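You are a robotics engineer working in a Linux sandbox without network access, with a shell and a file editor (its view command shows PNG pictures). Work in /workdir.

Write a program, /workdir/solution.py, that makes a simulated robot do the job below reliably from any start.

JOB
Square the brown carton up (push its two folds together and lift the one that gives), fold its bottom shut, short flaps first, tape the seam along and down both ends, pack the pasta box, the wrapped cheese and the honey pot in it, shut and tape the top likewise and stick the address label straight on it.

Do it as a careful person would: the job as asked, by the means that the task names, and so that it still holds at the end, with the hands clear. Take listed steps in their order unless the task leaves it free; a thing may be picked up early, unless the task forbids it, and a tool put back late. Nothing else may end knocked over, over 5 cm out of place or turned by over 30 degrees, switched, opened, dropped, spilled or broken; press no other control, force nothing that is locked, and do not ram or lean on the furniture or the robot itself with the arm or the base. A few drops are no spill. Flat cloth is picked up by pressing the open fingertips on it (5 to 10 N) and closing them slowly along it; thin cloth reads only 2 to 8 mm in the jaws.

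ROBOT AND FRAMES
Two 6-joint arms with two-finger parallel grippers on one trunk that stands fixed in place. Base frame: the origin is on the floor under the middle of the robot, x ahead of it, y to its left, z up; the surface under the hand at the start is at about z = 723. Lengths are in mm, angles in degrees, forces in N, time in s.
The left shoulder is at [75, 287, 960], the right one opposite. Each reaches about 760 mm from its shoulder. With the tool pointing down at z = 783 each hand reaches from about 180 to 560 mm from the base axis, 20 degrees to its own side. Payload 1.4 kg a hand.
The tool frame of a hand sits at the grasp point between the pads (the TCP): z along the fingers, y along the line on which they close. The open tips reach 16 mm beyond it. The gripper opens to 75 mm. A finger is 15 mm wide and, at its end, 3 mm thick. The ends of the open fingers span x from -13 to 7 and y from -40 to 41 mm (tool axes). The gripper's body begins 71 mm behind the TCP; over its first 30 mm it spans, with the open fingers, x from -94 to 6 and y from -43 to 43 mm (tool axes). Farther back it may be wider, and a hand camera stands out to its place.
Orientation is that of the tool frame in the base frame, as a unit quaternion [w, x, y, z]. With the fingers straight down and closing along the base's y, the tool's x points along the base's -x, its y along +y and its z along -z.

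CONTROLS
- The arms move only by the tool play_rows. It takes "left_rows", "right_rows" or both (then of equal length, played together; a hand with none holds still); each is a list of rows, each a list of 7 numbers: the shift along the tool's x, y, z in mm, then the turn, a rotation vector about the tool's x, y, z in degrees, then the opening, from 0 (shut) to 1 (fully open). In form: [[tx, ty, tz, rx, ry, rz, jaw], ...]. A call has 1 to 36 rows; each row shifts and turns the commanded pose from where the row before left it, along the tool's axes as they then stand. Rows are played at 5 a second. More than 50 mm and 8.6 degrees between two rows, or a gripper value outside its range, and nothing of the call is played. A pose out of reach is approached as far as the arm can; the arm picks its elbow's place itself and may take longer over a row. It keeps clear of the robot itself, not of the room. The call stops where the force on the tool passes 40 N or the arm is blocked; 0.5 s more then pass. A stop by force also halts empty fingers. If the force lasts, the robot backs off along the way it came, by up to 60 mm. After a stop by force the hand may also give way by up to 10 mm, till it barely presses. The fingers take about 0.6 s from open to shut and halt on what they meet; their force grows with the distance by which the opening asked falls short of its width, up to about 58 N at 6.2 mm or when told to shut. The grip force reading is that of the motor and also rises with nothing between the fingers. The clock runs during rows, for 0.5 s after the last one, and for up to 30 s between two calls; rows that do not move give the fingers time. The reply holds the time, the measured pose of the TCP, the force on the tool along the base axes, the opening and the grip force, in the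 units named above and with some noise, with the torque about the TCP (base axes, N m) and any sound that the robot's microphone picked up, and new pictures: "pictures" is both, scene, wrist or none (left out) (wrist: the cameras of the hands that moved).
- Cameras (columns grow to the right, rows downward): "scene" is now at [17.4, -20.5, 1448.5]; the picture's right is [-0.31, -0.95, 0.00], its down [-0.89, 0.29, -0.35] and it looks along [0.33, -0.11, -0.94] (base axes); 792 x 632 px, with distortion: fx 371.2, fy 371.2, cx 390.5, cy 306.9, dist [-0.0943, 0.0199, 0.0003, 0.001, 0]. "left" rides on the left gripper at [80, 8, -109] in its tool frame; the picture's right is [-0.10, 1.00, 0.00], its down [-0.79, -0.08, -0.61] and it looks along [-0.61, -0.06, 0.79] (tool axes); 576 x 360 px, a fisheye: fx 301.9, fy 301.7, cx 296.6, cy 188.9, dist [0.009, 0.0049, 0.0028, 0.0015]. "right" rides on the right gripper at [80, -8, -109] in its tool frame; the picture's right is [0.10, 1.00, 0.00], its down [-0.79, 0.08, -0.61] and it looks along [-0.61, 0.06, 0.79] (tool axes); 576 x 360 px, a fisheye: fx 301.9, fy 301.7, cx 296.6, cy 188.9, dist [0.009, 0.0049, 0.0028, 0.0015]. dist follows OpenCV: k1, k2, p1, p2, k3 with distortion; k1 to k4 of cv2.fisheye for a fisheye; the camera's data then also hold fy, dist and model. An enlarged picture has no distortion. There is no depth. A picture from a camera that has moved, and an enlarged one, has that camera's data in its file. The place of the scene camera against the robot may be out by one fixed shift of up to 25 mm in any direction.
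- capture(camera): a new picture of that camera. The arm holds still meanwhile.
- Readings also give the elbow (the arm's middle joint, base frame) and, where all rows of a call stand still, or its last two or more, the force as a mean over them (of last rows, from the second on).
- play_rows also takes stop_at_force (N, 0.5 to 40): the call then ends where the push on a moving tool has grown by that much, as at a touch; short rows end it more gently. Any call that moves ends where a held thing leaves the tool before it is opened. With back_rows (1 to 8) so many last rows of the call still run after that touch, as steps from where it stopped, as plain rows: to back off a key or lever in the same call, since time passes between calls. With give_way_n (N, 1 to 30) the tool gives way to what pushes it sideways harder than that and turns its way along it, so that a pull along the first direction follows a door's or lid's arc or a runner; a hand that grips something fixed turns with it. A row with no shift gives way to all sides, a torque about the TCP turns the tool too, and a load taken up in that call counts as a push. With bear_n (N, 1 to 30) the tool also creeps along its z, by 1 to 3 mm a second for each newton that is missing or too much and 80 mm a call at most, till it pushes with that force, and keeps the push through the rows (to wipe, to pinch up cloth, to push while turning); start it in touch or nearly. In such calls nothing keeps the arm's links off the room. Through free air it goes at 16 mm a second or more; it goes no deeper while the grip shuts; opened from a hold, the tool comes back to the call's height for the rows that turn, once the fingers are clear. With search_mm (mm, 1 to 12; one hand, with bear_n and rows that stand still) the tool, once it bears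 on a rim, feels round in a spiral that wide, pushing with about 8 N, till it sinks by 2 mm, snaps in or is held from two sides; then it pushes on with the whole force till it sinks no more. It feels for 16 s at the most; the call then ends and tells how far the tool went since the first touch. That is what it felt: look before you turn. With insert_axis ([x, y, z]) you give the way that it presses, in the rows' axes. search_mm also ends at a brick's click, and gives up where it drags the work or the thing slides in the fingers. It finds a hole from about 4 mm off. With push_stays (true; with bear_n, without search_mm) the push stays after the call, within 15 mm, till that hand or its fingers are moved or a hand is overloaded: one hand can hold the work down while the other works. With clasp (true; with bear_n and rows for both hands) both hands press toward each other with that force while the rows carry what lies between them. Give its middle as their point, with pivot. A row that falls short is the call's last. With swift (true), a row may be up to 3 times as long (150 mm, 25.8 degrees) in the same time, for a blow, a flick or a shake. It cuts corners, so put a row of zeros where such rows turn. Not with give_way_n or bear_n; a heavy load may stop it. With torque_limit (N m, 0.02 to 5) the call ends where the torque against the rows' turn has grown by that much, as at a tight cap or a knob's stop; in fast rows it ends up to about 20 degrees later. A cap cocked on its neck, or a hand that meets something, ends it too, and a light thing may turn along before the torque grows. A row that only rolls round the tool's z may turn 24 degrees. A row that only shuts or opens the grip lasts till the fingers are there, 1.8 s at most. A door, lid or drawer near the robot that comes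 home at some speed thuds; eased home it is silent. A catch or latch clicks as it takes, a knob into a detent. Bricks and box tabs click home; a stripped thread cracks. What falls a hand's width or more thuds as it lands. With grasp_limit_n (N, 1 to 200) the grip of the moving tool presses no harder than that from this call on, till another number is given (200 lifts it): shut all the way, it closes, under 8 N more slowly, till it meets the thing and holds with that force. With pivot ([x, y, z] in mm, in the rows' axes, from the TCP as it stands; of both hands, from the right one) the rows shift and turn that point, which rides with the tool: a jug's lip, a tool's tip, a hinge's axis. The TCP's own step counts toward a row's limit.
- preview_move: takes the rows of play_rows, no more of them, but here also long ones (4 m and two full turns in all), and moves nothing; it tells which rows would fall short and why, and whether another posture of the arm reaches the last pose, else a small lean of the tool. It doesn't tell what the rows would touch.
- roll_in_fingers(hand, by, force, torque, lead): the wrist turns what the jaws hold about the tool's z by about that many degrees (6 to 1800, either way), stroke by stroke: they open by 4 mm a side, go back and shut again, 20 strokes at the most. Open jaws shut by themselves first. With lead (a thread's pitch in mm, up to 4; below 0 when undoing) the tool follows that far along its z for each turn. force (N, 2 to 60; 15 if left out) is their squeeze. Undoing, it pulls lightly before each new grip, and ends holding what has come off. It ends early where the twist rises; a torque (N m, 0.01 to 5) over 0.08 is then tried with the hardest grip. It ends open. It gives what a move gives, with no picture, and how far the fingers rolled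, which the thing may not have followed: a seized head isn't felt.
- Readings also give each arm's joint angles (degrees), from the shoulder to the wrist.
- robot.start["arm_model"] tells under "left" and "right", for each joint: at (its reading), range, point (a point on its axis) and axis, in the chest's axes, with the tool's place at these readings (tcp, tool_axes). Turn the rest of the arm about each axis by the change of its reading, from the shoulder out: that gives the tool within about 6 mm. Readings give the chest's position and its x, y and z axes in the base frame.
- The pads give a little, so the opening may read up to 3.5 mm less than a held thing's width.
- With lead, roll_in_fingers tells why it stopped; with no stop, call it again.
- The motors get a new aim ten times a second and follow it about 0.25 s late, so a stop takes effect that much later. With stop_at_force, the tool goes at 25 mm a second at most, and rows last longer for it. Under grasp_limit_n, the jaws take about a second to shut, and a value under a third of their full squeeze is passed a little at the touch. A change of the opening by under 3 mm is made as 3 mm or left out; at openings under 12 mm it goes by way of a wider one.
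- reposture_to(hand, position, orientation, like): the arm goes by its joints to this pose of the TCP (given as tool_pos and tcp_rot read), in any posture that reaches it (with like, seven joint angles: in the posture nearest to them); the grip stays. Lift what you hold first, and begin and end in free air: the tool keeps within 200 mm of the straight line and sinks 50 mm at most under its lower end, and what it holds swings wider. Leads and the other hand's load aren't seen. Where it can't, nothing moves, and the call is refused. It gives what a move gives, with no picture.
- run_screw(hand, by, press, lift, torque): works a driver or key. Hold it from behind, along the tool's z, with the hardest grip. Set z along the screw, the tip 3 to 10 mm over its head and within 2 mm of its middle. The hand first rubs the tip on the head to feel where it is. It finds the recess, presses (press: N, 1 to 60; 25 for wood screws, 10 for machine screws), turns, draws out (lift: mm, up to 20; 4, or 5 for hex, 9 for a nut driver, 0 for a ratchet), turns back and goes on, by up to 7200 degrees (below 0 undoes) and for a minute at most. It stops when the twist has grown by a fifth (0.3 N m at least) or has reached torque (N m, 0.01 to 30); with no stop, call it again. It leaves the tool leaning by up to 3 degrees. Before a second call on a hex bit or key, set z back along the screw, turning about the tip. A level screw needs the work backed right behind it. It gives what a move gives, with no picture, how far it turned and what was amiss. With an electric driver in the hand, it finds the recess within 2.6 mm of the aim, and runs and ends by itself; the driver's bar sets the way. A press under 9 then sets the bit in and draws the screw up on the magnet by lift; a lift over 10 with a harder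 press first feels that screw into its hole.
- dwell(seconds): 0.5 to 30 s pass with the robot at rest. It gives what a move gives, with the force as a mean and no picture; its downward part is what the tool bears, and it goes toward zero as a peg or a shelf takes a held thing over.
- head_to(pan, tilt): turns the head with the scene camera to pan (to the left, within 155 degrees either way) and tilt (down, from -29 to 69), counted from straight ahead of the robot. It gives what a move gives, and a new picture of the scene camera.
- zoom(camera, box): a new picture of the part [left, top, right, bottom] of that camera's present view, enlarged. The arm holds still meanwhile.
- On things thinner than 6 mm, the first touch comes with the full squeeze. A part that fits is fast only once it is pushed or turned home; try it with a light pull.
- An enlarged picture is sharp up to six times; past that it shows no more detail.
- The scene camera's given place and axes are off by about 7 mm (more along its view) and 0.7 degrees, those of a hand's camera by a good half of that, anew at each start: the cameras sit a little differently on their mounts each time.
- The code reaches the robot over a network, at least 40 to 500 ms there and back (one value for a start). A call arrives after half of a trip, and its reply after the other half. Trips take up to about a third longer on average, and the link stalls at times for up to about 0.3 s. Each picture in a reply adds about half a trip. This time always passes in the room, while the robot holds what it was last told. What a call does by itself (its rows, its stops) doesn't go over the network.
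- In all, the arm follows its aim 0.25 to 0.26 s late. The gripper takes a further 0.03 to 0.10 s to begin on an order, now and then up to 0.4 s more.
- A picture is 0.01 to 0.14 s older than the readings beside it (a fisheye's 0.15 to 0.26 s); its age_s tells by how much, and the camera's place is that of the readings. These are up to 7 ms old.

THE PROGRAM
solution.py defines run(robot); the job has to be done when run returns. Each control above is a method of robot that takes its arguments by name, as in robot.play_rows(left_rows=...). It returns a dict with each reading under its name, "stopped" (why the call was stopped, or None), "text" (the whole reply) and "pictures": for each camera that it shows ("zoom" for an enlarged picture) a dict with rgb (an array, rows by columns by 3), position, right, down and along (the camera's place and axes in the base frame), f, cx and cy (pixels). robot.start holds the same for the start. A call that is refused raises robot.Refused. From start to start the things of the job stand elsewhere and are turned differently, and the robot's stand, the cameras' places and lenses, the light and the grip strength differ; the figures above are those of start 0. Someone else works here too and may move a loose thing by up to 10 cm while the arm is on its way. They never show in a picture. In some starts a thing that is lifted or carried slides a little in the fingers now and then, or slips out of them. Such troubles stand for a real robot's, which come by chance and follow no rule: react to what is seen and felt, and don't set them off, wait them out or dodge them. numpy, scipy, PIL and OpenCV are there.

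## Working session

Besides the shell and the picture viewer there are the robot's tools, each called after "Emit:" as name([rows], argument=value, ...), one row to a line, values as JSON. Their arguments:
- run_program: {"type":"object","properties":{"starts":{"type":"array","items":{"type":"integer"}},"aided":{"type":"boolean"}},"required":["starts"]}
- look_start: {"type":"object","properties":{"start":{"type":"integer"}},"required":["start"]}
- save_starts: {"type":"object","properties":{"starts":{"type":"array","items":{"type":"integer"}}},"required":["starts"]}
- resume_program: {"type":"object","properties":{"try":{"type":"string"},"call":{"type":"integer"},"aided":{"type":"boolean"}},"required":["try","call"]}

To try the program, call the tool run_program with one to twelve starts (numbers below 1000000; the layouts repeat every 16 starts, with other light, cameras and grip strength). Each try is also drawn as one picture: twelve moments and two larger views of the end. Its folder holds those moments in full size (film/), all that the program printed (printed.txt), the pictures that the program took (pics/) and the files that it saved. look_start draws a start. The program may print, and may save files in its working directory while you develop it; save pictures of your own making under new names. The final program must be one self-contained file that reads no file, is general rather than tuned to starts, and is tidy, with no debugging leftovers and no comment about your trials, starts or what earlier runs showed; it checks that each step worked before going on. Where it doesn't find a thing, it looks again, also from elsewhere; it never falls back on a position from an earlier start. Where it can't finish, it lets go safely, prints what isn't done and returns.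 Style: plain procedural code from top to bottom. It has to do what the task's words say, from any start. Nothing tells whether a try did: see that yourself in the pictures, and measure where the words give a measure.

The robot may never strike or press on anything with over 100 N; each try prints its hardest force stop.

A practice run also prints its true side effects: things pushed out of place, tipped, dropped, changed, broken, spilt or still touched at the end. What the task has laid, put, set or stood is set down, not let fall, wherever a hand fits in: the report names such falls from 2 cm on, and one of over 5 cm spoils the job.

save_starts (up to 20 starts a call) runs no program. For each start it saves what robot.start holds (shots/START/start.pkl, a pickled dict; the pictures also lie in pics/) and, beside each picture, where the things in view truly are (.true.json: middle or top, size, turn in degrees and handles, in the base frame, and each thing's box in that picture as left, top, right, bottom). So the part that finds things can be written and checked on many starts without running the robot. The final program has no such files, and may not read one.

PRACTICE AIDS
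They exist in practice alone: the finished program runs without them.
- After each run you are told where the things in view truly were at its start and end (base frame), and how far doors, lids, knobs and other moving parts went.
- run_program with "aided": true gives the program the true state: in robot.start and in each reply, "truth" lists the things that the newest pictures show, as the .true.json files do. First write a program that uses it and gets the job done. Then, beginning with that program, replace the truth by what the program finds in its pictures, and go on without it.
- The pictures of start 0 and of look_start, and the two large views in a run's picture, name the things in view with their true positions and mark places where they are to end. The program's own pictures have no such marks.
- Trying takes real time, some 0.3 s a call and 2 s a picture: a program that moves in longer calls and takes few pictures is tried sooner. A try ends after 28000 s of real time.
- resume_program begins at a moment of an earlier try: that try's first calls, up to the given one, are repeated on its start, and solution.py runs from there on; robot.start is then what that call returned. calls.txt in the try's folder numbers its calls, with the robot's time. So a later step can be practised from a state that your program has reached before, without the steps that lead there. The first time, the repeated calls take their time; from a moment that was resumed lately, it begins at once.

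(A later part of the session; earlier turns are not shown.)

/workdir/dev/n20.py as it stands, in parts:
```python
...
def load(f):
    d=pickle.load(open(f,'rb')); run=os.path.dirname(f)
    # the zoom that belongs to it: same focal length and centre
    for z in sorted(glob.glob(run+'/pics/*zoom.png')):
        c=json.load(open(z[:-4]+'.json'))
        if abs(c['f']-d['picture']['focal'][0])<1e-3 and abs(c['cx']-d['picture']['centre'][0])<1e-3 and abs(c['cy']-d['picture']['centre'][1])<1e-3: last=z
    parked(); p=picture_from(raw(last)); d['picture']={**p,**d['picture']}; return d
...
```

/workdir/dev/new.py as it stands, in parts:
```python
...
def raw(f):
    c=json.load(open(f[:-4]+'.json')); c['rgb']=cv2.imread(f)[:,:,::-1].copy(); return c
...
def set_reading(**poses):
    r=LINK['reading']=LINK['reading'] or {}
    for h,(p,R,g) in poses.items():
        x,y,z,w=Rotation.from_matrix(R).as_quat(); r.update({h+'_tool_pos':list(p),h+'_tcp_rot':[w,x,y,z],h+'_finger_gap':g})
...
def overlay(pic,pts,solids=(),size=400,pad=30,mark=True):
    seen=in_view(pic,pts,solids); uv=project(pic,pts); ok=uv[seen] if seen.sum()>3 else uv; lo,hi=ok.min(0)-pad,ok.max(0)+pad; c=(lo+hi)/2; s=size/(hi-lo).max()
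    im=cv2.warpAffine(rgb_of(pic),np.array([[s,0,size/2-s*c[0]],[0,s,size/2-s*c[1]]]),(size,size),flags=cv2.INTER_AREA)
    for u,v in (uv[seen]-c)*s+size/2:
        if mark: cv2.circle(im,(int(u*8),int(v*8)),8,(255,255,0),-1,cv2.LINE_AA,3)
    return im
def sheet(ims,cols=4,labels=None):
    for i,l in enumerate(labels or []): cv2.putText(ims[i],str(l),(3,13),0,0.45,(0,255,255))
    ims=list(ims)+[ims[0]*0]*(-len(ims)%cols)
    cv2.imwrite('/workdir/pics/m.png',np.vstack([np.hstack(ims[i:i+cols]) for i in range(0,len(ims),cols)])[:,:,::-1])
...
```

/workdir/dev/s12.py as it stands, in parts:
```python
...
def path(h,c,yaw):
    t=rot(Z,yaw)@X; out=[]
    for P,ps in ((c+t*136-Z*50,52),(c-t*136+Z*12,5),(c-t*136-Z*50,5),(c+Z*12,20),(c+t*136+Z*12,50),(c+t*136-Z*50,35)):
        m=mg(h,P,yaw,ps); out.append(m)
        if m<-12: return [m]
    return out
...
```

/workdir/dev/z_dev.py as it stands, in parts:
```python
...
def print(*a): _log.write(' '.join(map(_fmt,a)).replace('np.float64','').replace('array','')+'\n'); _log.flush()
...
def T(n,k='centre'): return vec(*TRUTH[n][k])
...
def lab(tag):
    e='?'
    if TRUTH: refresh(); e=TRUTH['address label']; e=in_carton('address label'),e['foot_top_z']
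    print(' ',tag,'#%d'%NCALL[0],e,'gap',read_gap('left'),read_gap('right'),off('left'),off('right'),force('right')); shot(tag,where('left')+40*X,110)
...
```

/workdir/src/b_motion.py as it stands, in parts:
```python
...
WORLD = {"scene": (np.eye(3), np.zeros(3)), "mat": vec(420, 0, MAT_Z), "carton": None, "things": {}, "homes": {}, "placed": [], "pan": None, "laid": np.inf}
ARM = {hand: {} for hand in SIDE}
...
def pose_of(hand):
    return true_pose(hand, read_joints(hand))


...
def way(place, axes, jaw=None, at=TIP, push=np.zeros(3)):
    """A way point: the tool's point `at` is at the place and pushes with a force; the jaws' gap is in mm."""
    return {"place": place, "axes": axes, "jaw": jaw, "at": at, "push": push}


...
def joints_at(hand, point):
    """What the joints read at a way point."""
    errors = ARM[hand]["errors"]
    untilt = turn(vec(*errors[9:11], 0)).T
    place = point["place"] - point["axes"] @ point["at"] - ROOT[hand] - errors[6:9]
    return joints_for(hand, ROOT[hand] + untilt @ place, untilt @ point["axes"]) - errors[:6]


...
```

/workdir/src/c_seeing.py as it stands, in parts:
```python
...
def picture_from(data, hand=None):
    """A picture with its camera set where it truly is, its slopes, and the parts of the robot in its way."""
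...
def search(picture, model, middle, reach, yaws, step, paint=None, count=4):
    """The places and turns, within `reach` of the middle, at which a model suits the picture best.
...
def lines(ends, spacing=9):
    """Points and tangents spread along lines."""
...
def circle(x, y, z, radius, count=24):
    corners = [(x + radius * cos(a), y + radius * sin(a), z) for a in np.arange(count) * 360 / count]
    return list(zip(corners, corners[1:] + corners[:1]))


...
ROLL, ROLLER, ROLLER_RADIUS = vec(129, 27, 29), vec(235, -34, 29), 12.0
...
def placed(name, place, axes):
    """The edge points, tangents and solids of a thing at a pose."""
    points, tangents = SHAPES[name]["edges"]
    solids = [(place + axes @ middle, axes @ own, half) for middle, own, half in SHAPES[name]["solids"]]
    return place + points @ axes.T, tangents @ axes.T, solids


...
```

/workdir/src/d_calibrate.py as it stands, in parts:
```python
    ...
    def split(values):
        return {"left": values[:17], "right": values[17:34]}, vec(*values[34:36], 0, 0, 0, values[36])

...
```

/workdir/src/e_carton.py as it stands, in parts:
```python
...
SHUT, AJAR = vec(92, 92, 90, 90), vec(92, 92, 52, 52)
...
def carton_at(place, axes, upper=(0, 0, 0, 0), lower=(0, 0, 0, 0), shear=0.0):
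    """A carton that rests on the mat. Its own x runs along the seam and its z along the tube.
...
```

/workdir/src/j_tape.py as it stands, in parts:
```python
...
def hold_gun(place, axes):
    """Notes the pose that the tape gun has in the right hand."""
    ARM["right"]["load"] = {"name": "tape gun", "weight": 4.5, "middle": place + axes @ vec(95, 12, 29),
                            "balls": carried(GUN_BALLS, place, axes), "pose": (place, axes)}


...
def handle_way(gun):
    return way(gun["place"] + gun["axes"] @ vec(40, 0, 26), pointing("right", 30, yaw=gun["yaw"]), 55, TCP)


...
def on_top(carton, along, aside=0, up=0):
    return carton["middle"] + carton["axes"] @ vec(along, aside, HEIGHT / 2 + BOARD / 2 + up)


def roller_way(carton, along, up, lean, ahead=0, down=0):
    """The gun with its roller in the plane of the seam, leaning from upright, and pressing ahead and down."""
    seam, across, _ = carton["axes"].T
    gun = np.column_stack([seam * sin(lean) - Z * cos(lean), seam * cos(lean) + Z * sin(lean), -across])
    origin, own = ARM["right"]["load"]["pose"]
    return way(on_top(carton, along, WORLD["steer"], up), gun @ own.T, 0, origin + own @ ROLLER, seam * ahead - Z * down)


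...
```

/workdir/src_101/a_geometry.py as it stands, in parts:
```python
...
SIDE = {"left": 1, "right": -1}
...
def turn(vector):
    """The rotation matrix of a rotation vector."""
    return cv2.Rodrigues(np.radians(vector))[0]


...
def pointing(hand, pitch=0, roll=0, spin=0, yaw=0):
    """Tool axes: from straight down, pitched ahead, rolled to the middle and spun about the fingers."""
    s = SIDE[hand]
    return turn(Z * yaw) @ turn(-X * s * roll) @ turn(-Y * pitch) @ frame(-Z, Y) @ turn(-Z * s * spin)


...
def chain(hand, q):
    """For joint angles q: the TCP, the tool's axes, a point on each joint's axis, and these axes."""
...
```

```bash
cd /workdir && sed -n 56,98p runs/102_start27/log.txt | cut -c1-150; ls runs/102_start27/pics/*zoom.png | sed -n 30,50p | xargs -n1 basename | tr '\n' ' '
```

```text
  inhand 2.5 0.28 21.8 ('true', ([ 29.7,   3.2, -20.4]), ([-80.6,  18.4,  46.4]))
  inhand 1.8 0.42 21.8 ('true', ([ 31.5,   3.2, -20.9]), ([-80.8,  18.4,  45.7]))
  carton #173 [406.  20. 855.] yaw 13 sh 1 [97. 92. 53. 52.] 0.77 0.77 c1.00 | [408.  22. 854.] yaw 13 wall 89 B 99 100 54 54 T -0 -0 -0 3
  hold #177 [-6.  1. -8.] [-0. -2. 22.] 43.9 | [408.  24. 854.] yaw 13 wall 89 B 100 100 91 91 T -0 -0 2 1
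  track 0.60 83 [ 0.5 -0.7  0. ] -1.5 | [407.  19. 855.] 11 [408.  24. 854.] yaw 13
  inhand 1.8 0.32 21.8 ('true', ([ 34.2,  -0.5, -16.8]), ([-81.9,  16.9,  45.9]))
  wall #187 11 -42.0 18 read [118.   4. -48.] true [135.  -6. -50.] rip 0 0 | [408.  24. 854.] yaw 13 89 B 100 100 91 91 T -0 -0 2 1
  wall #189 11 -32.5 18 read [118.   3. -37.] true [136.  -5. -37.] rip 1 0 | [408.  24. 854.] yaw 13 89 B 100 100 91 91 T -0 -0 2 1
  wall #191 11 -23.0 18 read [118.   3. -27.] true [136.  -5. -27.] rip 1 0 | [408.  24. 854.] yaw 13 89 B 100 100 91 91 T -0 -0 2 1
  wall #193 11 -13.5 18 read [119.   4. -21.] true [134.  -5. -22.] rip 1 0 | [408.  24. 854.] yaw 13 89 B 100 100 91 91 T -0 -0 2 1
  wall #195 11 -4.0 18 read [120.   4.  -5.] true [134.  -3.  -5.] rip 2 0 | [408.  24. 854.] yaw 13 89 B 100 100 91 91 T -0 -0 2 1
  edge #197 14 read [104.   5.  14.] true [104.  -1.  12.] rip 3 0 | [408.  24. 854.] yaw 13 89 B 100 100 91 91 T -0 -0 2 1
  roll #200 78 18 read [85.  3.  8.] true [84. -2. 10.] rip 5 0 | [408.  24. 854.] yaw 13 89 B 100 100 91 91 T -0 -0 2 1
  roll #202 55 18 read [61.  0.  8.] true [60. -4. 10.] rip 6 0 | [408.  24. 854.] yaw 13 89 B 100 100 91 91 T -0 -0 2 1
  roll #206 30 18 read [34. -1.  8.] true [33. -5. 10.] rip 7 0 | [408.  24. 854.] yaw 13 89 B 100 100 91 91 T -0 -0 2 1
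  roll #210 0 18 read [117.   0.   8.] true [ 5. -3. 10.] rip 8 0 | [515.  49. 854.] yaw 14 89 B 100 100 91 91 T -0 -0 1 1
  pushed [4. 3. 3.] [-13.   5.   2.]
  track 0.62 156 [-4.9  2.8  0. ] 2.1 | [514.  44. 855.] 13 [515.  49. 854.] yaw 14
  roll #215 -25 44.0 read [-28.   3.   5.] true [-25.   1.  10.] rip 10 0 | [514.  50. 854.] yaw 14 89 B 100 100 91 91 T -0 -0 1 1
  roll #217 -60 52.0 read [-64.  -0.   5.] true [-63.  -2.   9.] rip 11 0 | [514.  50. 854.] yaw 14 89 B 100 100 91 91 T -0 -0 1 1
  roll #219 -74 55 read [-77.   0.   4.] true [-74.  -3.  10.] rip 11 0 | [514.  50. 854.] yaw 14 89 B 99 100 91 91 T -0 -0 1 1
  roll #221 -88 55 read [-90.  -1.   5.] true [-87.  -3.  10.] rip 12 0 | [514.  50. 854.] yaw 14 89 B 99 100 91 91 T -0 -0 1 1
  hold top (10, 25, -45) 28.8 [-5. -0. -6.] [-5.  3. 22.]
  inhand 9.3 0.20 21.8 ('true', ([ 33.5,   3.1, -20.7]), ([-81.5,  18.5,  45.9]))
  track 0.53 113 [ 0.7 -4.   0. ] -0.1 | [515.  40. 855.] 13 [516.  44. 854.] yaw 14
  roll #228 -94 55 read [-102.    6.    3.] true [-101.  -12.    9.] rip 13 0 | [516.  42. 854.] yaw 14 89 B 100 100 91 91 T -0 -0 -4 6
  roll #230 -100 55 read [-105.    0.    3.] true [-107.  -18.   10.] rip 13 0 | [517.  41. 854.] yaw 14 89 B 100 100 91 91 T -0 -0 -5 7
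  corner #232 -107 read [-111.   -1.    6.] true [-113.  -22.   10.] rip 13 0 | [517.  41. 854.] yaw 14 89 B 100 100 91 91 T -0 -0 -5 7
  corner #234 -112 read [-115.   -2.    6.] true [-118.  -22.    9.] rip 13 0 | [517.  40. 854.] yaw 14 89 B 100 100 91 91 T -0 -0 -5 7
  corner #236 -117 read [-120.   -2.    6.] true [-121.  -22.   11.] rip 13 0 | [517.  40. 854.] yaw 14 89 B 100 100 91 91 T -0 -0 -5 7
  corner #238 -122 read [-140.   -8.  -16.] true [-145.  -27.  -14.] rip 13 0 | [517.  40. 854.] yaw 14 89 B 100 100 91 91 T -0 -0 -5 7
  wall #241 -20 read [-125.  -10.   -7.] true [-139.  -25.  -13.] rip 13 0 | [517.  41. 854.] yaw 14 89 B 101 100 91 91 T -0 -0 -5 7
  wall #243 -32 read [-124.  -10.  -17.] true [-138.  -22.  -22.] rip 13 0 | [517.  42. 854.] yaw 14 89 B 101 100 91 91 T -0 -0 -5 7
  wall #245 -44 read [-124.  -10.  -29.] true [-140.  -21.  -36.] rip 13 0 | [517.  42. 854.] yaw 14 89 B 101 100 91 91 T -0 -0 -5 7
  wall #247 -56 read [-123.   -9.  -43.] true [-137.  -21.  -49.] rip 13 0 | [517.  42. 854.] yaw 14 89 B 101 100 91 91 T -0 -0 -4 7
  TEXT 248 heard: snap
  cut #249 44 read [-114.   -4.  -37.] true [-139.  -18.  -49.] rip 13 1 | [516.  42. 854.] yaw 14 89 B 101 100 91 91 T -0 -0 -4 6
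  down [-6. -3. -1.] [ 1. -0.  3.]
  carton #262 [514.  45. 855.] yaw 14 sh 0 [92. 92. 90. 90.] 0.72 0.72 c1.00 | [514.  50. 854.] yaw 14 wall 89 B 102 100 91 91 T -0 -0 1 1
  tape 39 39 39 39 38 40 40 40 40 38 39 38 1 -0 -0 -1 -1 -1 -2 -1 -1 0 -0 -1
  saw tape gu 1 [ 296. -258.] 3 err [-4. -3.] -0 0.84 0.79 118
  saw tape gu 0 [ 294. -259.] 3 err [-6. -4.] 0 0.71 0.60 77
     shift [-2.5 -1.7  0. ]
114_zoom.png 1163_zoom.png 1199_zoom.png 119_zoom.png 1200_zoom.png 1201_zoom.png 1202_zoom.png 1214_zoom.png 1231_zoom.png 125_zoom.png 1272_zoom.png 1273_zoom.png 1274_zoom.png 1275_zoom.png 1287_zoom.png 1304_zoom.png 1341_zoom.png 1342_zoom.png 1343_zoom.png 1344_zoom.png 134_zoom.png 
```

```bash
cd /workdir && python3 - <<'E'
import cv2,glob,numpy as np,re
ims=[]
for run in ('102_start27','102_start3','102_start12'):
    zs=sorted(glob.glob(f'runs/{run}/pics/*zoom.png'),key=lambda f:int(re.search(r'/(\d+)_',f)[1]))
    calls=[l.split() for l in open(f'runs/{run}/calls.txt') if 'zoom' in l]
    print(len(zs),len(calls))
    idx={int(c[0]):f for c,f in zip(calls,zs)}
    inh=[int(re.search(r's(\d+)_',f)[1]) for f in sorted(glob.glob(f'runs/{run}/s*inhand.jpg'),key=lambda f:int(re.search(r'/s(\d+)_',f)[1]))] if 0 else [int(re.search(r'/s(\d+)_',f)[1]) for f in glob.glob(f'runs/{run}/s*inhand.jpg')]
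    inh.sort()
    ks=[k for k in sorted(idx) if inh[1]<k<=inh[3]+3][-3:]
    print(ks)
    for k in ks:
        im=cv2.resize(cv2.imread(idx[k]),(600,600)); im=(255*(im/255)**0.75).astype(np.uint8); cv2.putText(im,f'{run} {k}',(5,20),0,0.6,(0,255,255),2); ims.append(im)
cv2.imwrite('pics/m.png',np.vstack([np.hstack(ims[i:i+3]) for i in range(0,9,3)]))
E
```

```text
138 138
[178, 213, 226]
88 88
[199, 236, 252]
103 103
[212, 251, 268]
```

View /workdir/pics/m.png

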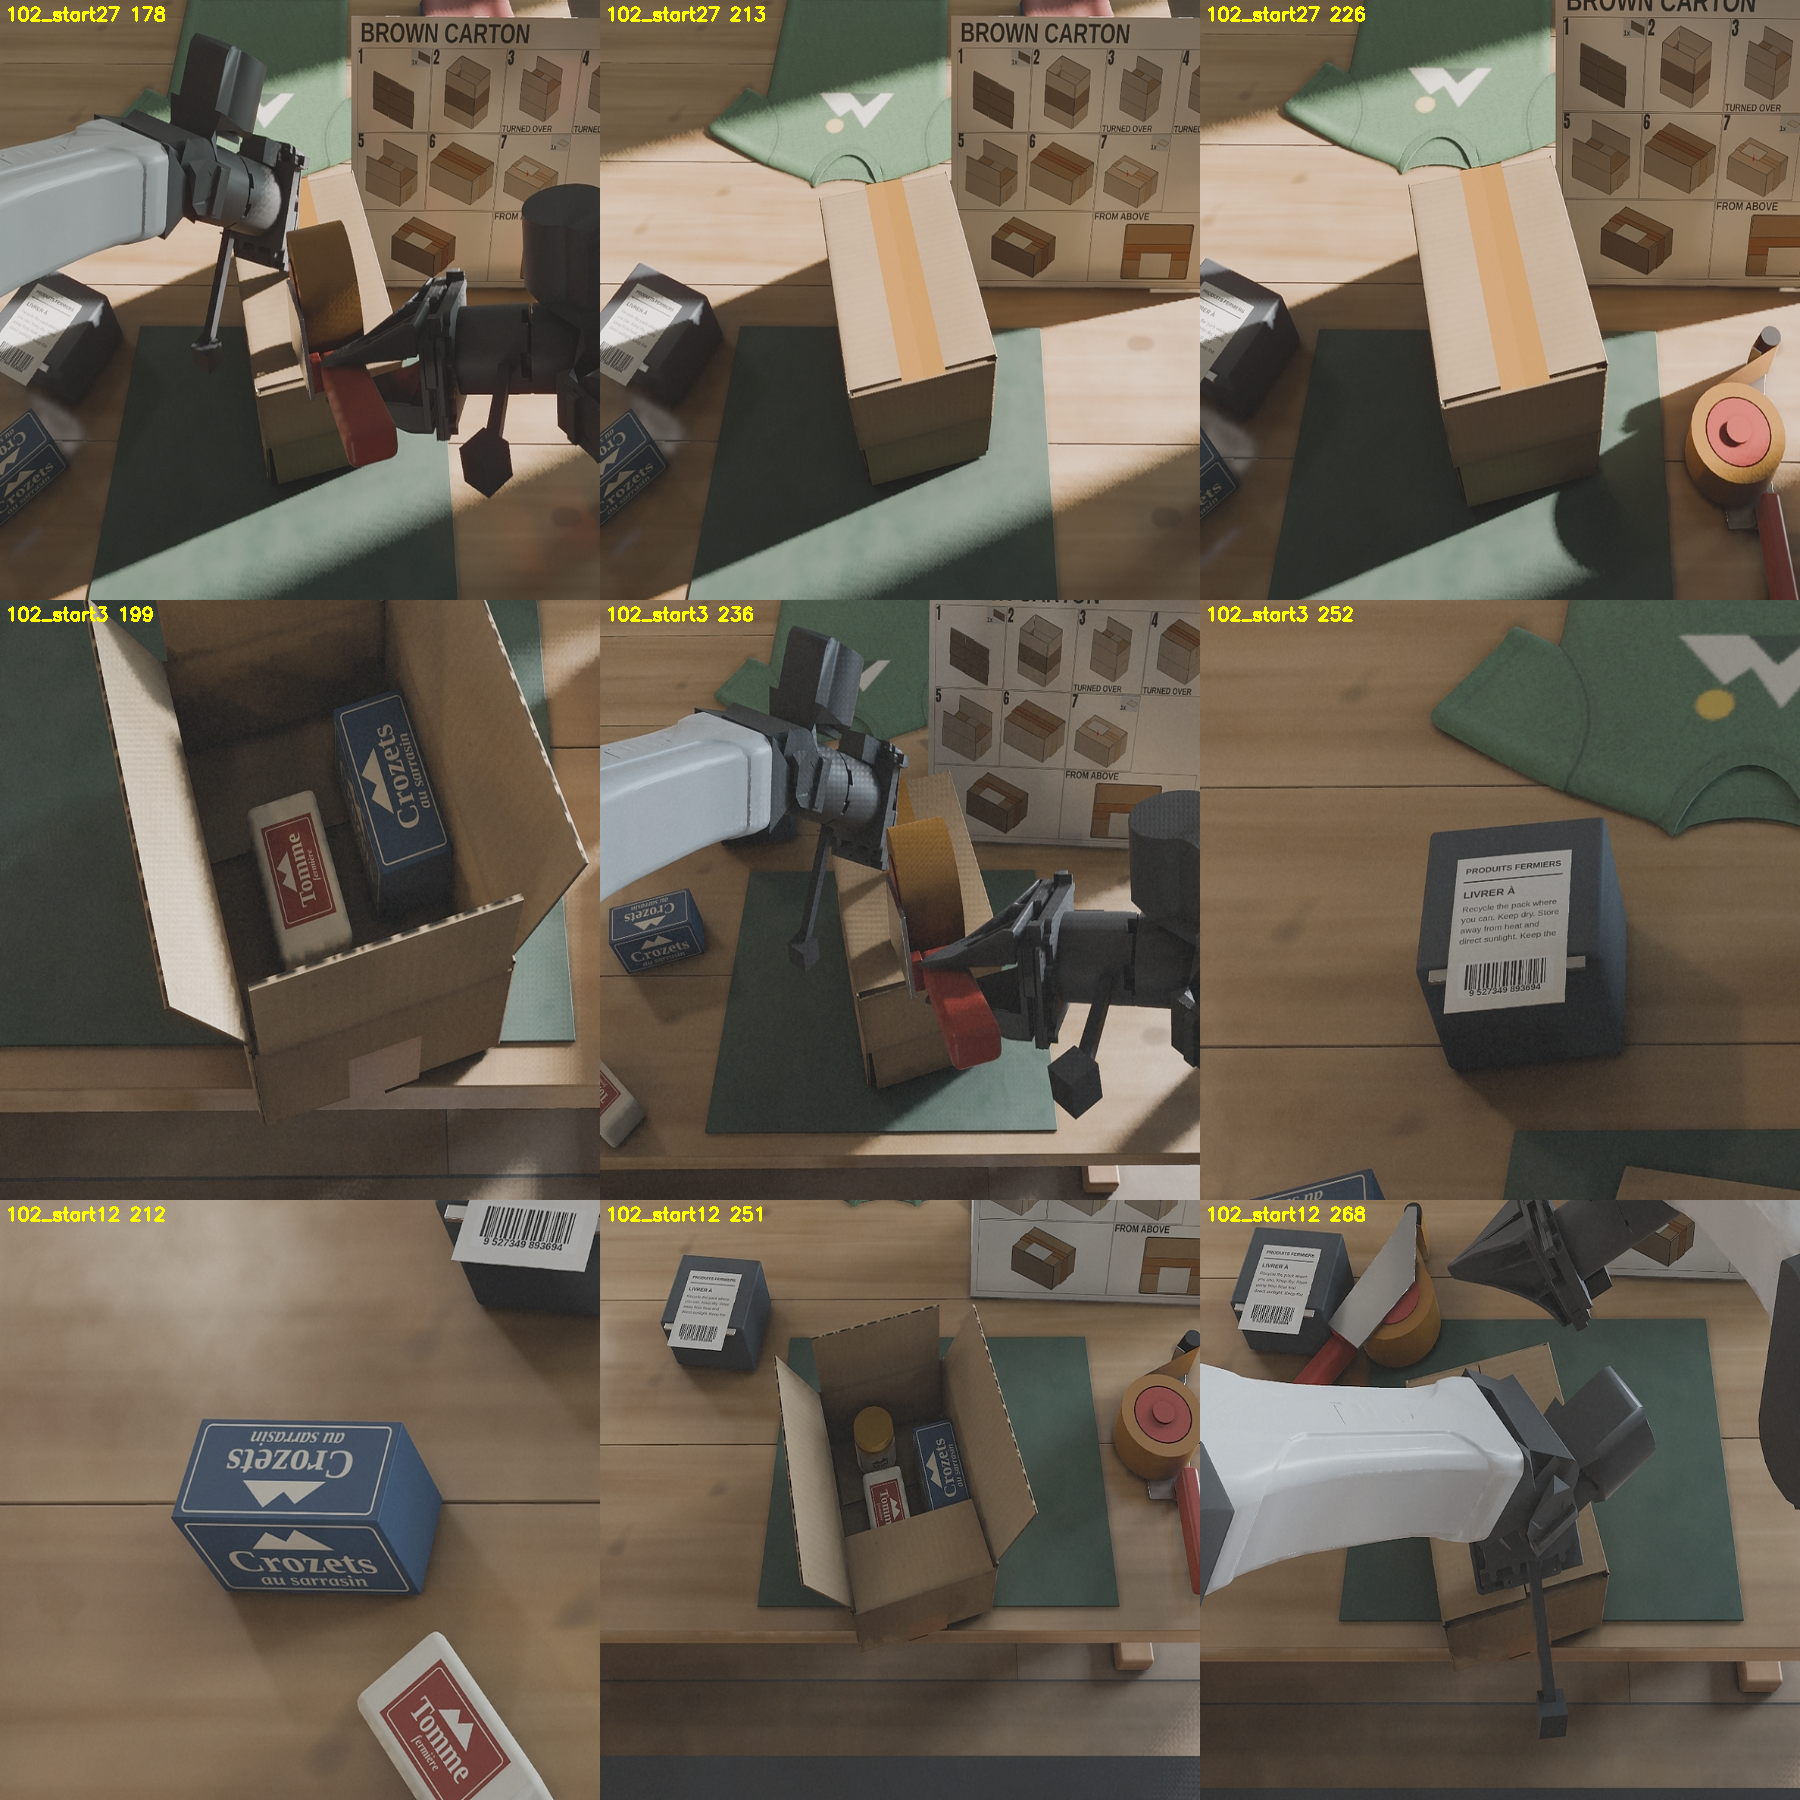

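```bash
cd /workdir && grep -n "RETRY\|TEXT.*left\|FAILED\|Trouble" runs/102_start27/log.txt | cut -c1-200; n=$(grep -n "held thing left" runs/102_start27/log.txt | head -1 | cut -d: -f1); sed -n "$((n-8)),$((n+12))p" runs/102_start27/log.txt | cut -c1-170; echo; grep -h "held thing left" runs/*/log.txt | cut -c1-150 | wc -l;  grep "held thing left" runs/09[5-9]*/log.txt runs/10*/log.txt | cut -c1-170
```

```text
206:RETRY tape_seam 550 the tape has not taken all along
208:Trouble while tape_bottom: the tape has not taken all along.
271:  TEXT 717 stopped in row 14 (right hand): the held thing left the tool; the commanded pose is now the measured one
272:RETRY tape_seam 718 the right hand has lost its hold
274:Trouble while tape_bottom: the right hand has lost its hold.
421:RETRY tape_seam 1093 the tape has not taken all along
423:Trouble while tape_bottom: the tape has not taken all along.
562:RETRY tape_seam 1449 the tape has not taken all along
564:Trouble while tape_bottom: the tape has not taken all along.
565:FAILED tape_bottom 1453
  cut #689 38 read [-117.    1.  -35.] true [-138.  -10.  -43.] rip 36 7 | [516.  42. 854.] yaw 14 90 B 103 100 91 91 T -0 -0 -4 6
  down [-5. -2. -0.] [ 0. -0.  4.]
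  carton #703 [513.  46. 855.] yaw 14 sh 0 [92. 92. 90. 90.] 0.71 0.71 c1.00 | [514.  50. 854.] yaw 14 wall 90 B 103 100 91 91 T -0 -0 1 1
  tape 38 38 39 38 37 38 39 39 39 38 39 38 2 0 -0 -1 -1 -1 -2 -2 -1 -0 -1 -1
  saw tape gu 1 [ 307. -256.] 3 err [-3. -3.] -1 0.84 0.75 118
  saw tape gu 0 [ 305. -258.] 4 err [-5. -5.] -0 0.74 0.60 76
     shift [-1.7 -1.6  0. ]
  inhand 2.8 0.34 21.8 ('true', ([ 30.5,   1.9, -21. ]), ([-80.7,  18.9,  46.6]))
  TEXT 717 stopped in row 14 (right hand): the held thing left the tool; the commanded pose is now the measured one
RETRY tape_seam 718 the right hand has lost its hold
  fail #719 | [514.  50. 854.] yaw 14 wall 90 B 103 100 91 91 T -0 -0 1 1
Trouble while tape_bottom: the right hand has lost its hold.
  carton #725 [513.  46. 855.] yaw 14 sh 0 [92. 92. 90. 90.] 0.72 0.72 c1.00 | [514.  50. 854.] yaw 14 wall 90 B 103 100 91 91 T -0 -0 1 1
  tape 38 38 39 38 37 39 39 39 39 39 39 39 1 1 0 -1 -1 -1 -0 -1 -0 -1 -0 -2
  saw tape gu 1 [ 311. -327.] 16 err [-3. -3.] -1 0.82 0.83 118
  saw tape gu 0 [ 309. -327.] 16 err [-5. -3.] -1 0.68 0.64 77
     shift [-1.9  0.   0. ]
  inhand 2.8 0.51 21.8 ('true', ([ 30. ,   2. , -20.4]), ([-81.2,  17.4,  46.7]))
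  inhand 2.5 0.42 21.8 ('true', ([ 32.1,   0.9, -20.8]), ([-80.9,  16.9,  47.4]))
  carton #741 [513.  46. 855.] yaw 14 sh -0 [92. 92. 90. 90.] 0.72 0.72 c1.00 | [514.  50. 854.] yaw 14 wall 90 B 103 100 91 91 T -0 -0 1 1
  roll #749 -60.0 52.0 read [-66.   5.   3.] true [-63.  18.  10.] rip 37 7 | [514.  50. 854.] yaw 14 90 B 103 100 91 91 T -0 -0 2 1

8
runs/098_start9/log.txt:  TEXT 114 stopped in row 5 (left hand): the held thing left the tool; the commanded pose is now the measured one
runs/101_start6/log.txt:  TEXT 325 stopped in row 11 (left hand): the held thing left the tool; the commanded pose is now the measured one
runs/101_start7/log.txt:  TEXT 323 stopped in row 5 (left hand): the held thing left the tool; the commanded pose is now the measured one
runs/102_start12/log.txt:  TEXT 578 stopped in row 4 (right hand): the held thing left the tool; the commanded pose is now the measured one
runs/102_start27/log.txt:  TEXT 717 stopped in row 14 (right hand): the held thing left the tool; the commanded pose is now the measured one
```

```bash
cd /workdir && cat dev/new.py; echo ----; cat dev/mock.py; echo ----; cat dev/n32.py; echo ----; cat dev/n20.py | head -30; cat runs/102_start27/pics/226_zoom.json
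```

```text
"offline: loads the new sources"
import glob,json,pickle,sys,time,os
for _f in sorted(glob.glob('/workdir/src/[a-y]_*.py')): exec(compile(open(_f).read(),_f,'exec'))
np.set_printoptions(precision=1,suppress=True,linewidth=220)
def raw(f):
    c=json.load(open(f[:-4]+'.json')); c['rgb']=cv2.imread(f)[:,:,::-1].copy(); return c
def blank():
    for h in SIDE: ARM[h].update(errors=np.zeros(17),trim=np.zeros(6),load=None)
    WORLD['scene']=(np.eye(3),np.zeros(3))
def set_reading(**poses):
    r=LINK['reading']=LINK['reading'] or {}
    for h,(p,R,g) in poses.items():
        x,y,z,w=Rotation.from_matrix(R).as_quat(); r.update({h+'_tool_pos':list(p),h+'_tcp_rot':[w,x,y,z],h+'_finger_gap':g})
def parked(): set_reading(**{h:(vec(330,520*s,1010),pointing(h,10,yaw=35*s),75) for h,s in SIDE.items()})
def rgb_of(pic): return (255*(np.clip(np.exp(pic['light'])-12,0,255)/255)**0.7).astype(np.uint8)
def overlay(pic,pts,solids=(),size=400,pad=30,mark=True):
    seen=in_view(pic,pts,solids); uv=project(pic,pts); ok=uv[seen] if seen.sum()>3 else uv; lo,hi=ok.min(0)-pad,ok.max(0)+pad; c=(lo+hi)/2; s=size/(hi-lo).max()
    im=cv2.warpAffine(rgb_of(pic),np.array([[s,0,size/2-s*c[0]],[0,s,size/2-s*c[1]]]),(size,size),flags=cv2.INTER_AREA)
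    for u,v in (uv[seen]-c)*s+size/2:
        if mark: cv2.circle(im,(int(u*8),int(v*8)),8,(255,255,0),-1,cv2.LINE_AA,3)
    return im
def sheet(ims,cols=4,labels=None):
    for i,l in enumerate(labels or []): cv2.putText(ims[i],str(l),(3,13),0,0.45,(0,255,255))
    ims=list(ims)+[ims[0]*0]*(-len(ims)%cols)
    cv2.imwrite('/workdir/pics/m.png',np.vstack([np.hstack(ims[i:i+cols]) for i in range(0,len(ims),cols)])[:,:,::-1])
MATS={0:(360,-115),1:(410,-65),2:(510,35),3:(510,85),4:(410,-65),5:(410,-15),6:(410,-15),7:(410,-15),8:(510,35),9:(510,85),10:(460,-15),11:(410,85),12:(510,-15),13:(460,-15),14:(410,-15),15:(410,35)}
def layout(st): return pickle.load(open(f'/workdir/runs/06{4+st//8}_start{st}/D.pkl','rb'))['truth']
def true_flat(TR):
    g=lambda k:vec(*TR[k]['pivot']); yaw=heading(g('back top flap')+g('back bottom flap')-g('left top flap')-g('left bottom flap'))+90; v=turn(Z*yaw)@Y
    C=((g('back top flap')+g('back bottom flap'))/2+vec(*TR['back wall']['centre']))/2+v*80; D=((g('left top flap')+g('left bottom flap'))/2+vec(*TR['left wall']['centre']))/2-v*120
    return vec(*((C+D)/2)[:2],MAT_Z),yaw
blank()
NAMES={'pasta box':'pasta box','wrapped cheese':'wrapped cheese','honey pot':'honey pot','tape gun':'red tape gun','label':'address label'}
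def true_things(TR):
    o={}
    for n,t in NAMES.items():
        e=TR[t]; P=vec(*(e['handles'][0] if 'gun' in n else e['centre'])[:2],720); yaw=e['yaw']+(90 if n=='label' else 0); A=turn(Z*yaw)
        o[n]=dict(place=P,axes=A,yaw=yaw,solids=placed(n,P,A)[2],share=0.8,colour=0.8,count=99)
    return o
----
"dry run: no physics; reports the least ease / room of each step"
exec(open('/workdir/dev/new.py').read())
if 'v' in sys.argv:
    _choose=choose
    def choose(c,w,enough=7):
        r=_choose(c,w,enough); print('    ',sys._getframe(1).f_code.co_name,str(r[0]).replace('np.float64',''),round(r[1])); return r
WORST={}; STEP=['']
def ideal(h,w):
    set_reading(**{h:(*chain(h,joints_at(h,w))[:2],max(w['jaw'],3))})
def note(k,v,info):
    if v<WORST.get((STEP[0],k),(99,))[0]: WORST[STEP[0],k]=(v,info)
def play(paths,rest=0,**o):
    who=sys._getframe(2).f_code.co_name if sys._getframe(1).f_code.co_name=='move' else sys._getframe(1).f_code.co_name
    n=len(next(iter(paths.values())))
    for k in list(range(0,n,2))+[n-1]:
        for h,p in paths.items(): ideal(h,p[k]); ARM[h]['aim']=p[k]
        B={h:body_balls(h,read_joints(h),read_gap(h)) for h in SIDE}
        note('arms',gap_to_balls(*B.values()),who)
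        for h,p in paths.items():
            note('spare',spare(h,led_joints(h,p[k])),who+h[0]+(' %s %s'%(p[k]['place'].round(),led_joints(h,p[k]).round()) if 'd' in sys.argv else '')); S=surroundings(but=WORLD.get('busy')); g=gap_to_solids(B[h],S); note('room',g,who+h[0]+(' %s %s'%(min(S,key=lambda s:gap_to_solids(B[h],[s]))[0].round(),min(B[h],key=lambda b:gap_to_solids(b[None],S)).round()) if 'd' in sys.argv and g<5 else ''))
def call(name,**k): return {'text':'','stopped':None}
def has_moved(c): return False
def look_at_carton(guess=None,**k):
    WORLD['carton']=dict(guess or WORLD['carton'],share=.6); park(); c=WORLD['carton']; P=carton_edges(c,[])[0]
    note('box',gap_to_solids(np.column_stack([P,0*P[:,0]]),surroundings()),''); return c
def find_thing(name): park(); return WORLD['things'][name]
def setup(st):
    TR=layout(st); C,yaw=true_flat(TR); WORLD.update(mat=vec(*MATS[st],723),things=true_things(TR),carton=None,flat=dict(place=C,yaw=yaw,axes=turn(Z*yaw))); WORLD.pop('busy',0)
    for h in SIDE:
        ARM[h].update(errors=USUAL_ERRORS,load=None,aim=way(vec(330,520*SIDE[h],1000),pointing(h,10,yaw=35*SIDE[h]),75)); ideal(h,ARM[h]['aim'])
def dry(st,prep,steps):
    setup(st); WORST.clear(); prep(); o=[]
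    for s in steps:
        STEP[0]=s.__name__
        try: s()
        except Trouble as e: o.append('FAIL %s %s'%(s.__name__,e)); break
    lim={'spare':4,'room':8,'arms':12,'box':5}
    print(st,*o,*['%s:%s %.0f %s;'%(k[0][:9],k[1],v,i) for k,(v,i) in WORST.items() if v<lim[k[1]]])
----
exec(open('/workdir/dev/mock.py').read())
def prep():
    WORLD['carton']=lying_tube(tube_station(),88)
def taped(): WORLD['carton']=carton_at(vec(515,50),turn(Z*15),SHUT)
def gun():
    g=WORLD['things'].pop('tape gun'); WORLD['homes']['tape gun']=g; w=handle_way(g); travel('right',above(w,65)); move({'right':[w]}); p,R=pose_of('right'); hold_gun(R.T@(g['place']-p),R.T@g['axes']); move({'right':[above(aim('right',jaw=22),130)]})
for st in range(16): dry(st,prep,[stand_up,taped,turn_over,gun,let_go])
S=pickle.load(open('/workdir/runs/101_start6/d328_carton.pkl','rb')); print(len(all_poses(S['guess'])))
----
exec(open('/workdir/dev/new.py').read())
def load(f):
    d=pickle.load(open(f,'rb')); run=os.path.dirname(f)
    # the zoom that belongs to it: same focal length and centre
    for z in sorted(glob.glob(run+'/pics/*zoom.png')):
        c=json.load(open(z[:-4]+'.json'))
        if abs(c['f']-d['picture']['focal'][0])<1e-3 and abs(c['cx']-d['picture']['centre'][0])<1e-3 and abs(c['cy']-d['picture']['centre'][1])<1e-3: last=z
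    parked(); p=picture_from(raw(last)); d['picture']={**p,**d['picture']}; return d
def tc(d):
    TR=d['truth']; P=[vec(*TR[f'{k} {e} flap']['pivot']) for k in('front','back') for e in('bottom','top')]
    return np.mean(P,0),wrapped(heading(vec(*TR['front bottom flap']['axis'])),180)
def met(pic,e,size=700):
    pts,tan,sol=e; seen=in_view(pic,pts,sol); px,nm=normals_in(pic,pts[seen],tan[seen]); o,cl=edge_peaks(pic,px,nm,4,3); w=(cl*np.exp(-.5*(o/1.3)**2)).max(1)
    lo,hi=px.min(0)-20,px.max(0)+20; c=(lo+hi)/2; s=size/(hi-lo).max()
    im=cv2.warpAffine(rgb_of(pic),np.array([[s,0,size/2-s*c[0]],[0,s,size/2-s*c[1]]]),(size,size),flags=cv2.INTER_CUBIC)
    for (u,v),x in zip((px-c)*s+size/2,w): cv2.circle(im,(int(u*8),int(v*8)),14,(int(255*(1-x)),int(255*x),0),-1,cv2.LINE_AA,3)
    return im
if __name__=='__main__':
    ims=[]
    for f in sys.argv[1:]:
        d=load('/workdir/runs/'+f); c=d['found']; print(f,c['middle'],yaw_of(c),c['share'],tc(d))
        ims.append(met(d['picture'],carton_edges(c,bent_creases(c))))
    sheet(ims,2)cat: runs/102_start27/pics/226_zoom.json: No such file or directory
```

```bash
cd /workdir && cat > dev/n40.py <<'E'
exec(open('/workdir/dev/new.py').read())
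def cases():
    for run in sorted(glob.glob('/workdir/runs/102_*'))+sorted(glob.glob('/workdir/runs/101_*')):
        if not os.path.exists(run+'/mark_survey.pkl'): continue
        zs=sorted(glob.glob(run+'/pics/*zoom.png'),key=lambda f:int(os.path.basename(f).split('_')[0]))
        zc=[int(l.split()[0]) for l in open(run+'/calls.txt') if 'zoom' in l]; idx=dict(zip(zc,zs))
        L=open(run+'/log.txt').read().split('\n'); last=None; n=0
        for i,l in enumerate(L):
            m=re.match(r'\s+roll #(\d+) (\S+) (\S+) read \[(.*?)\] true \[(.*?)\].*\| \[(.*?)\] yaw (\S+)',l)
            if m: last=m
            t=re.match(r'\s+track .*\| \[(.*?)\] (\S+) \[',l)
            if t and 'inhand' in L[i-1] and 'hold top' in L[i-2] and n<3:
                k=min(c for c in zc if c>int(last[1])); n+=1
                f=lambda s:np.array(s.split(),float)
                yield run,idx[k],dict(lean=float(last[3]),read=f(last[4]),true=f(last[5]),mid=f(t[1]),yaw=float(t[2]),line=L[i-1])
def prepare(run,z,d):
    S=pickle.load(open(run+'/mark_survey.pkl','rb')); WORLD.update(S['WORLD']); [ARM[h].update(S['ARM'][h]) for h in SIDE]
    c=WORLD['carton']=carton_at(d['mid'],turn(Z*d['yaw']),SHUT,(0,0,0,0) if d['mid'][2]>830 else SHUT)
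    g=WORLD['things']['tape gun']; w=handle_way(g); hold_gun(w['axes'].T@(g['place']-w['place']),w['axes'].T@g['axes'])
    WORLD['steer']=d['read'][1]; w=roller_way(c,d['read'][0],d['read'][2]+4,d['lean'])
    l=way(on_top(c,10,6),pointing('left',25,35,-45,d['yaw']),0)
    set_reading(right=(*chain('right',joints_at('right',w))[:2],22),left=(*chain('left',joints_at('left',l))[:2],0))
    return picture_from(raw(z))
if __name__=='__main__':
    ims=[];lab=[]
    for run,z,d in list(cases())[::3][:9]:
        pic=prepare(run,z,d); p,R=pose_of('right'); o,own=ARM['right']['load']['pose']; P,A=p+R@o,R@own
        E=lines(circle(*ROLL[:2],55,54)+circle(*ROLL[:2],5,54)+[((-58,y,z),(60,y,z)) for y in(-10,10) for z in(15,43)],6)
        ims.append(overlay(pic,P+E[0]@A.T,placed('tape gun',P,A)[2],560,25)); lab.append(run[-11:]+' %s %s'%(d['read'],d['true']))
    sheet(ims,3,lab)
E
python3 dev/n40.py
```

```text
(no output)
```

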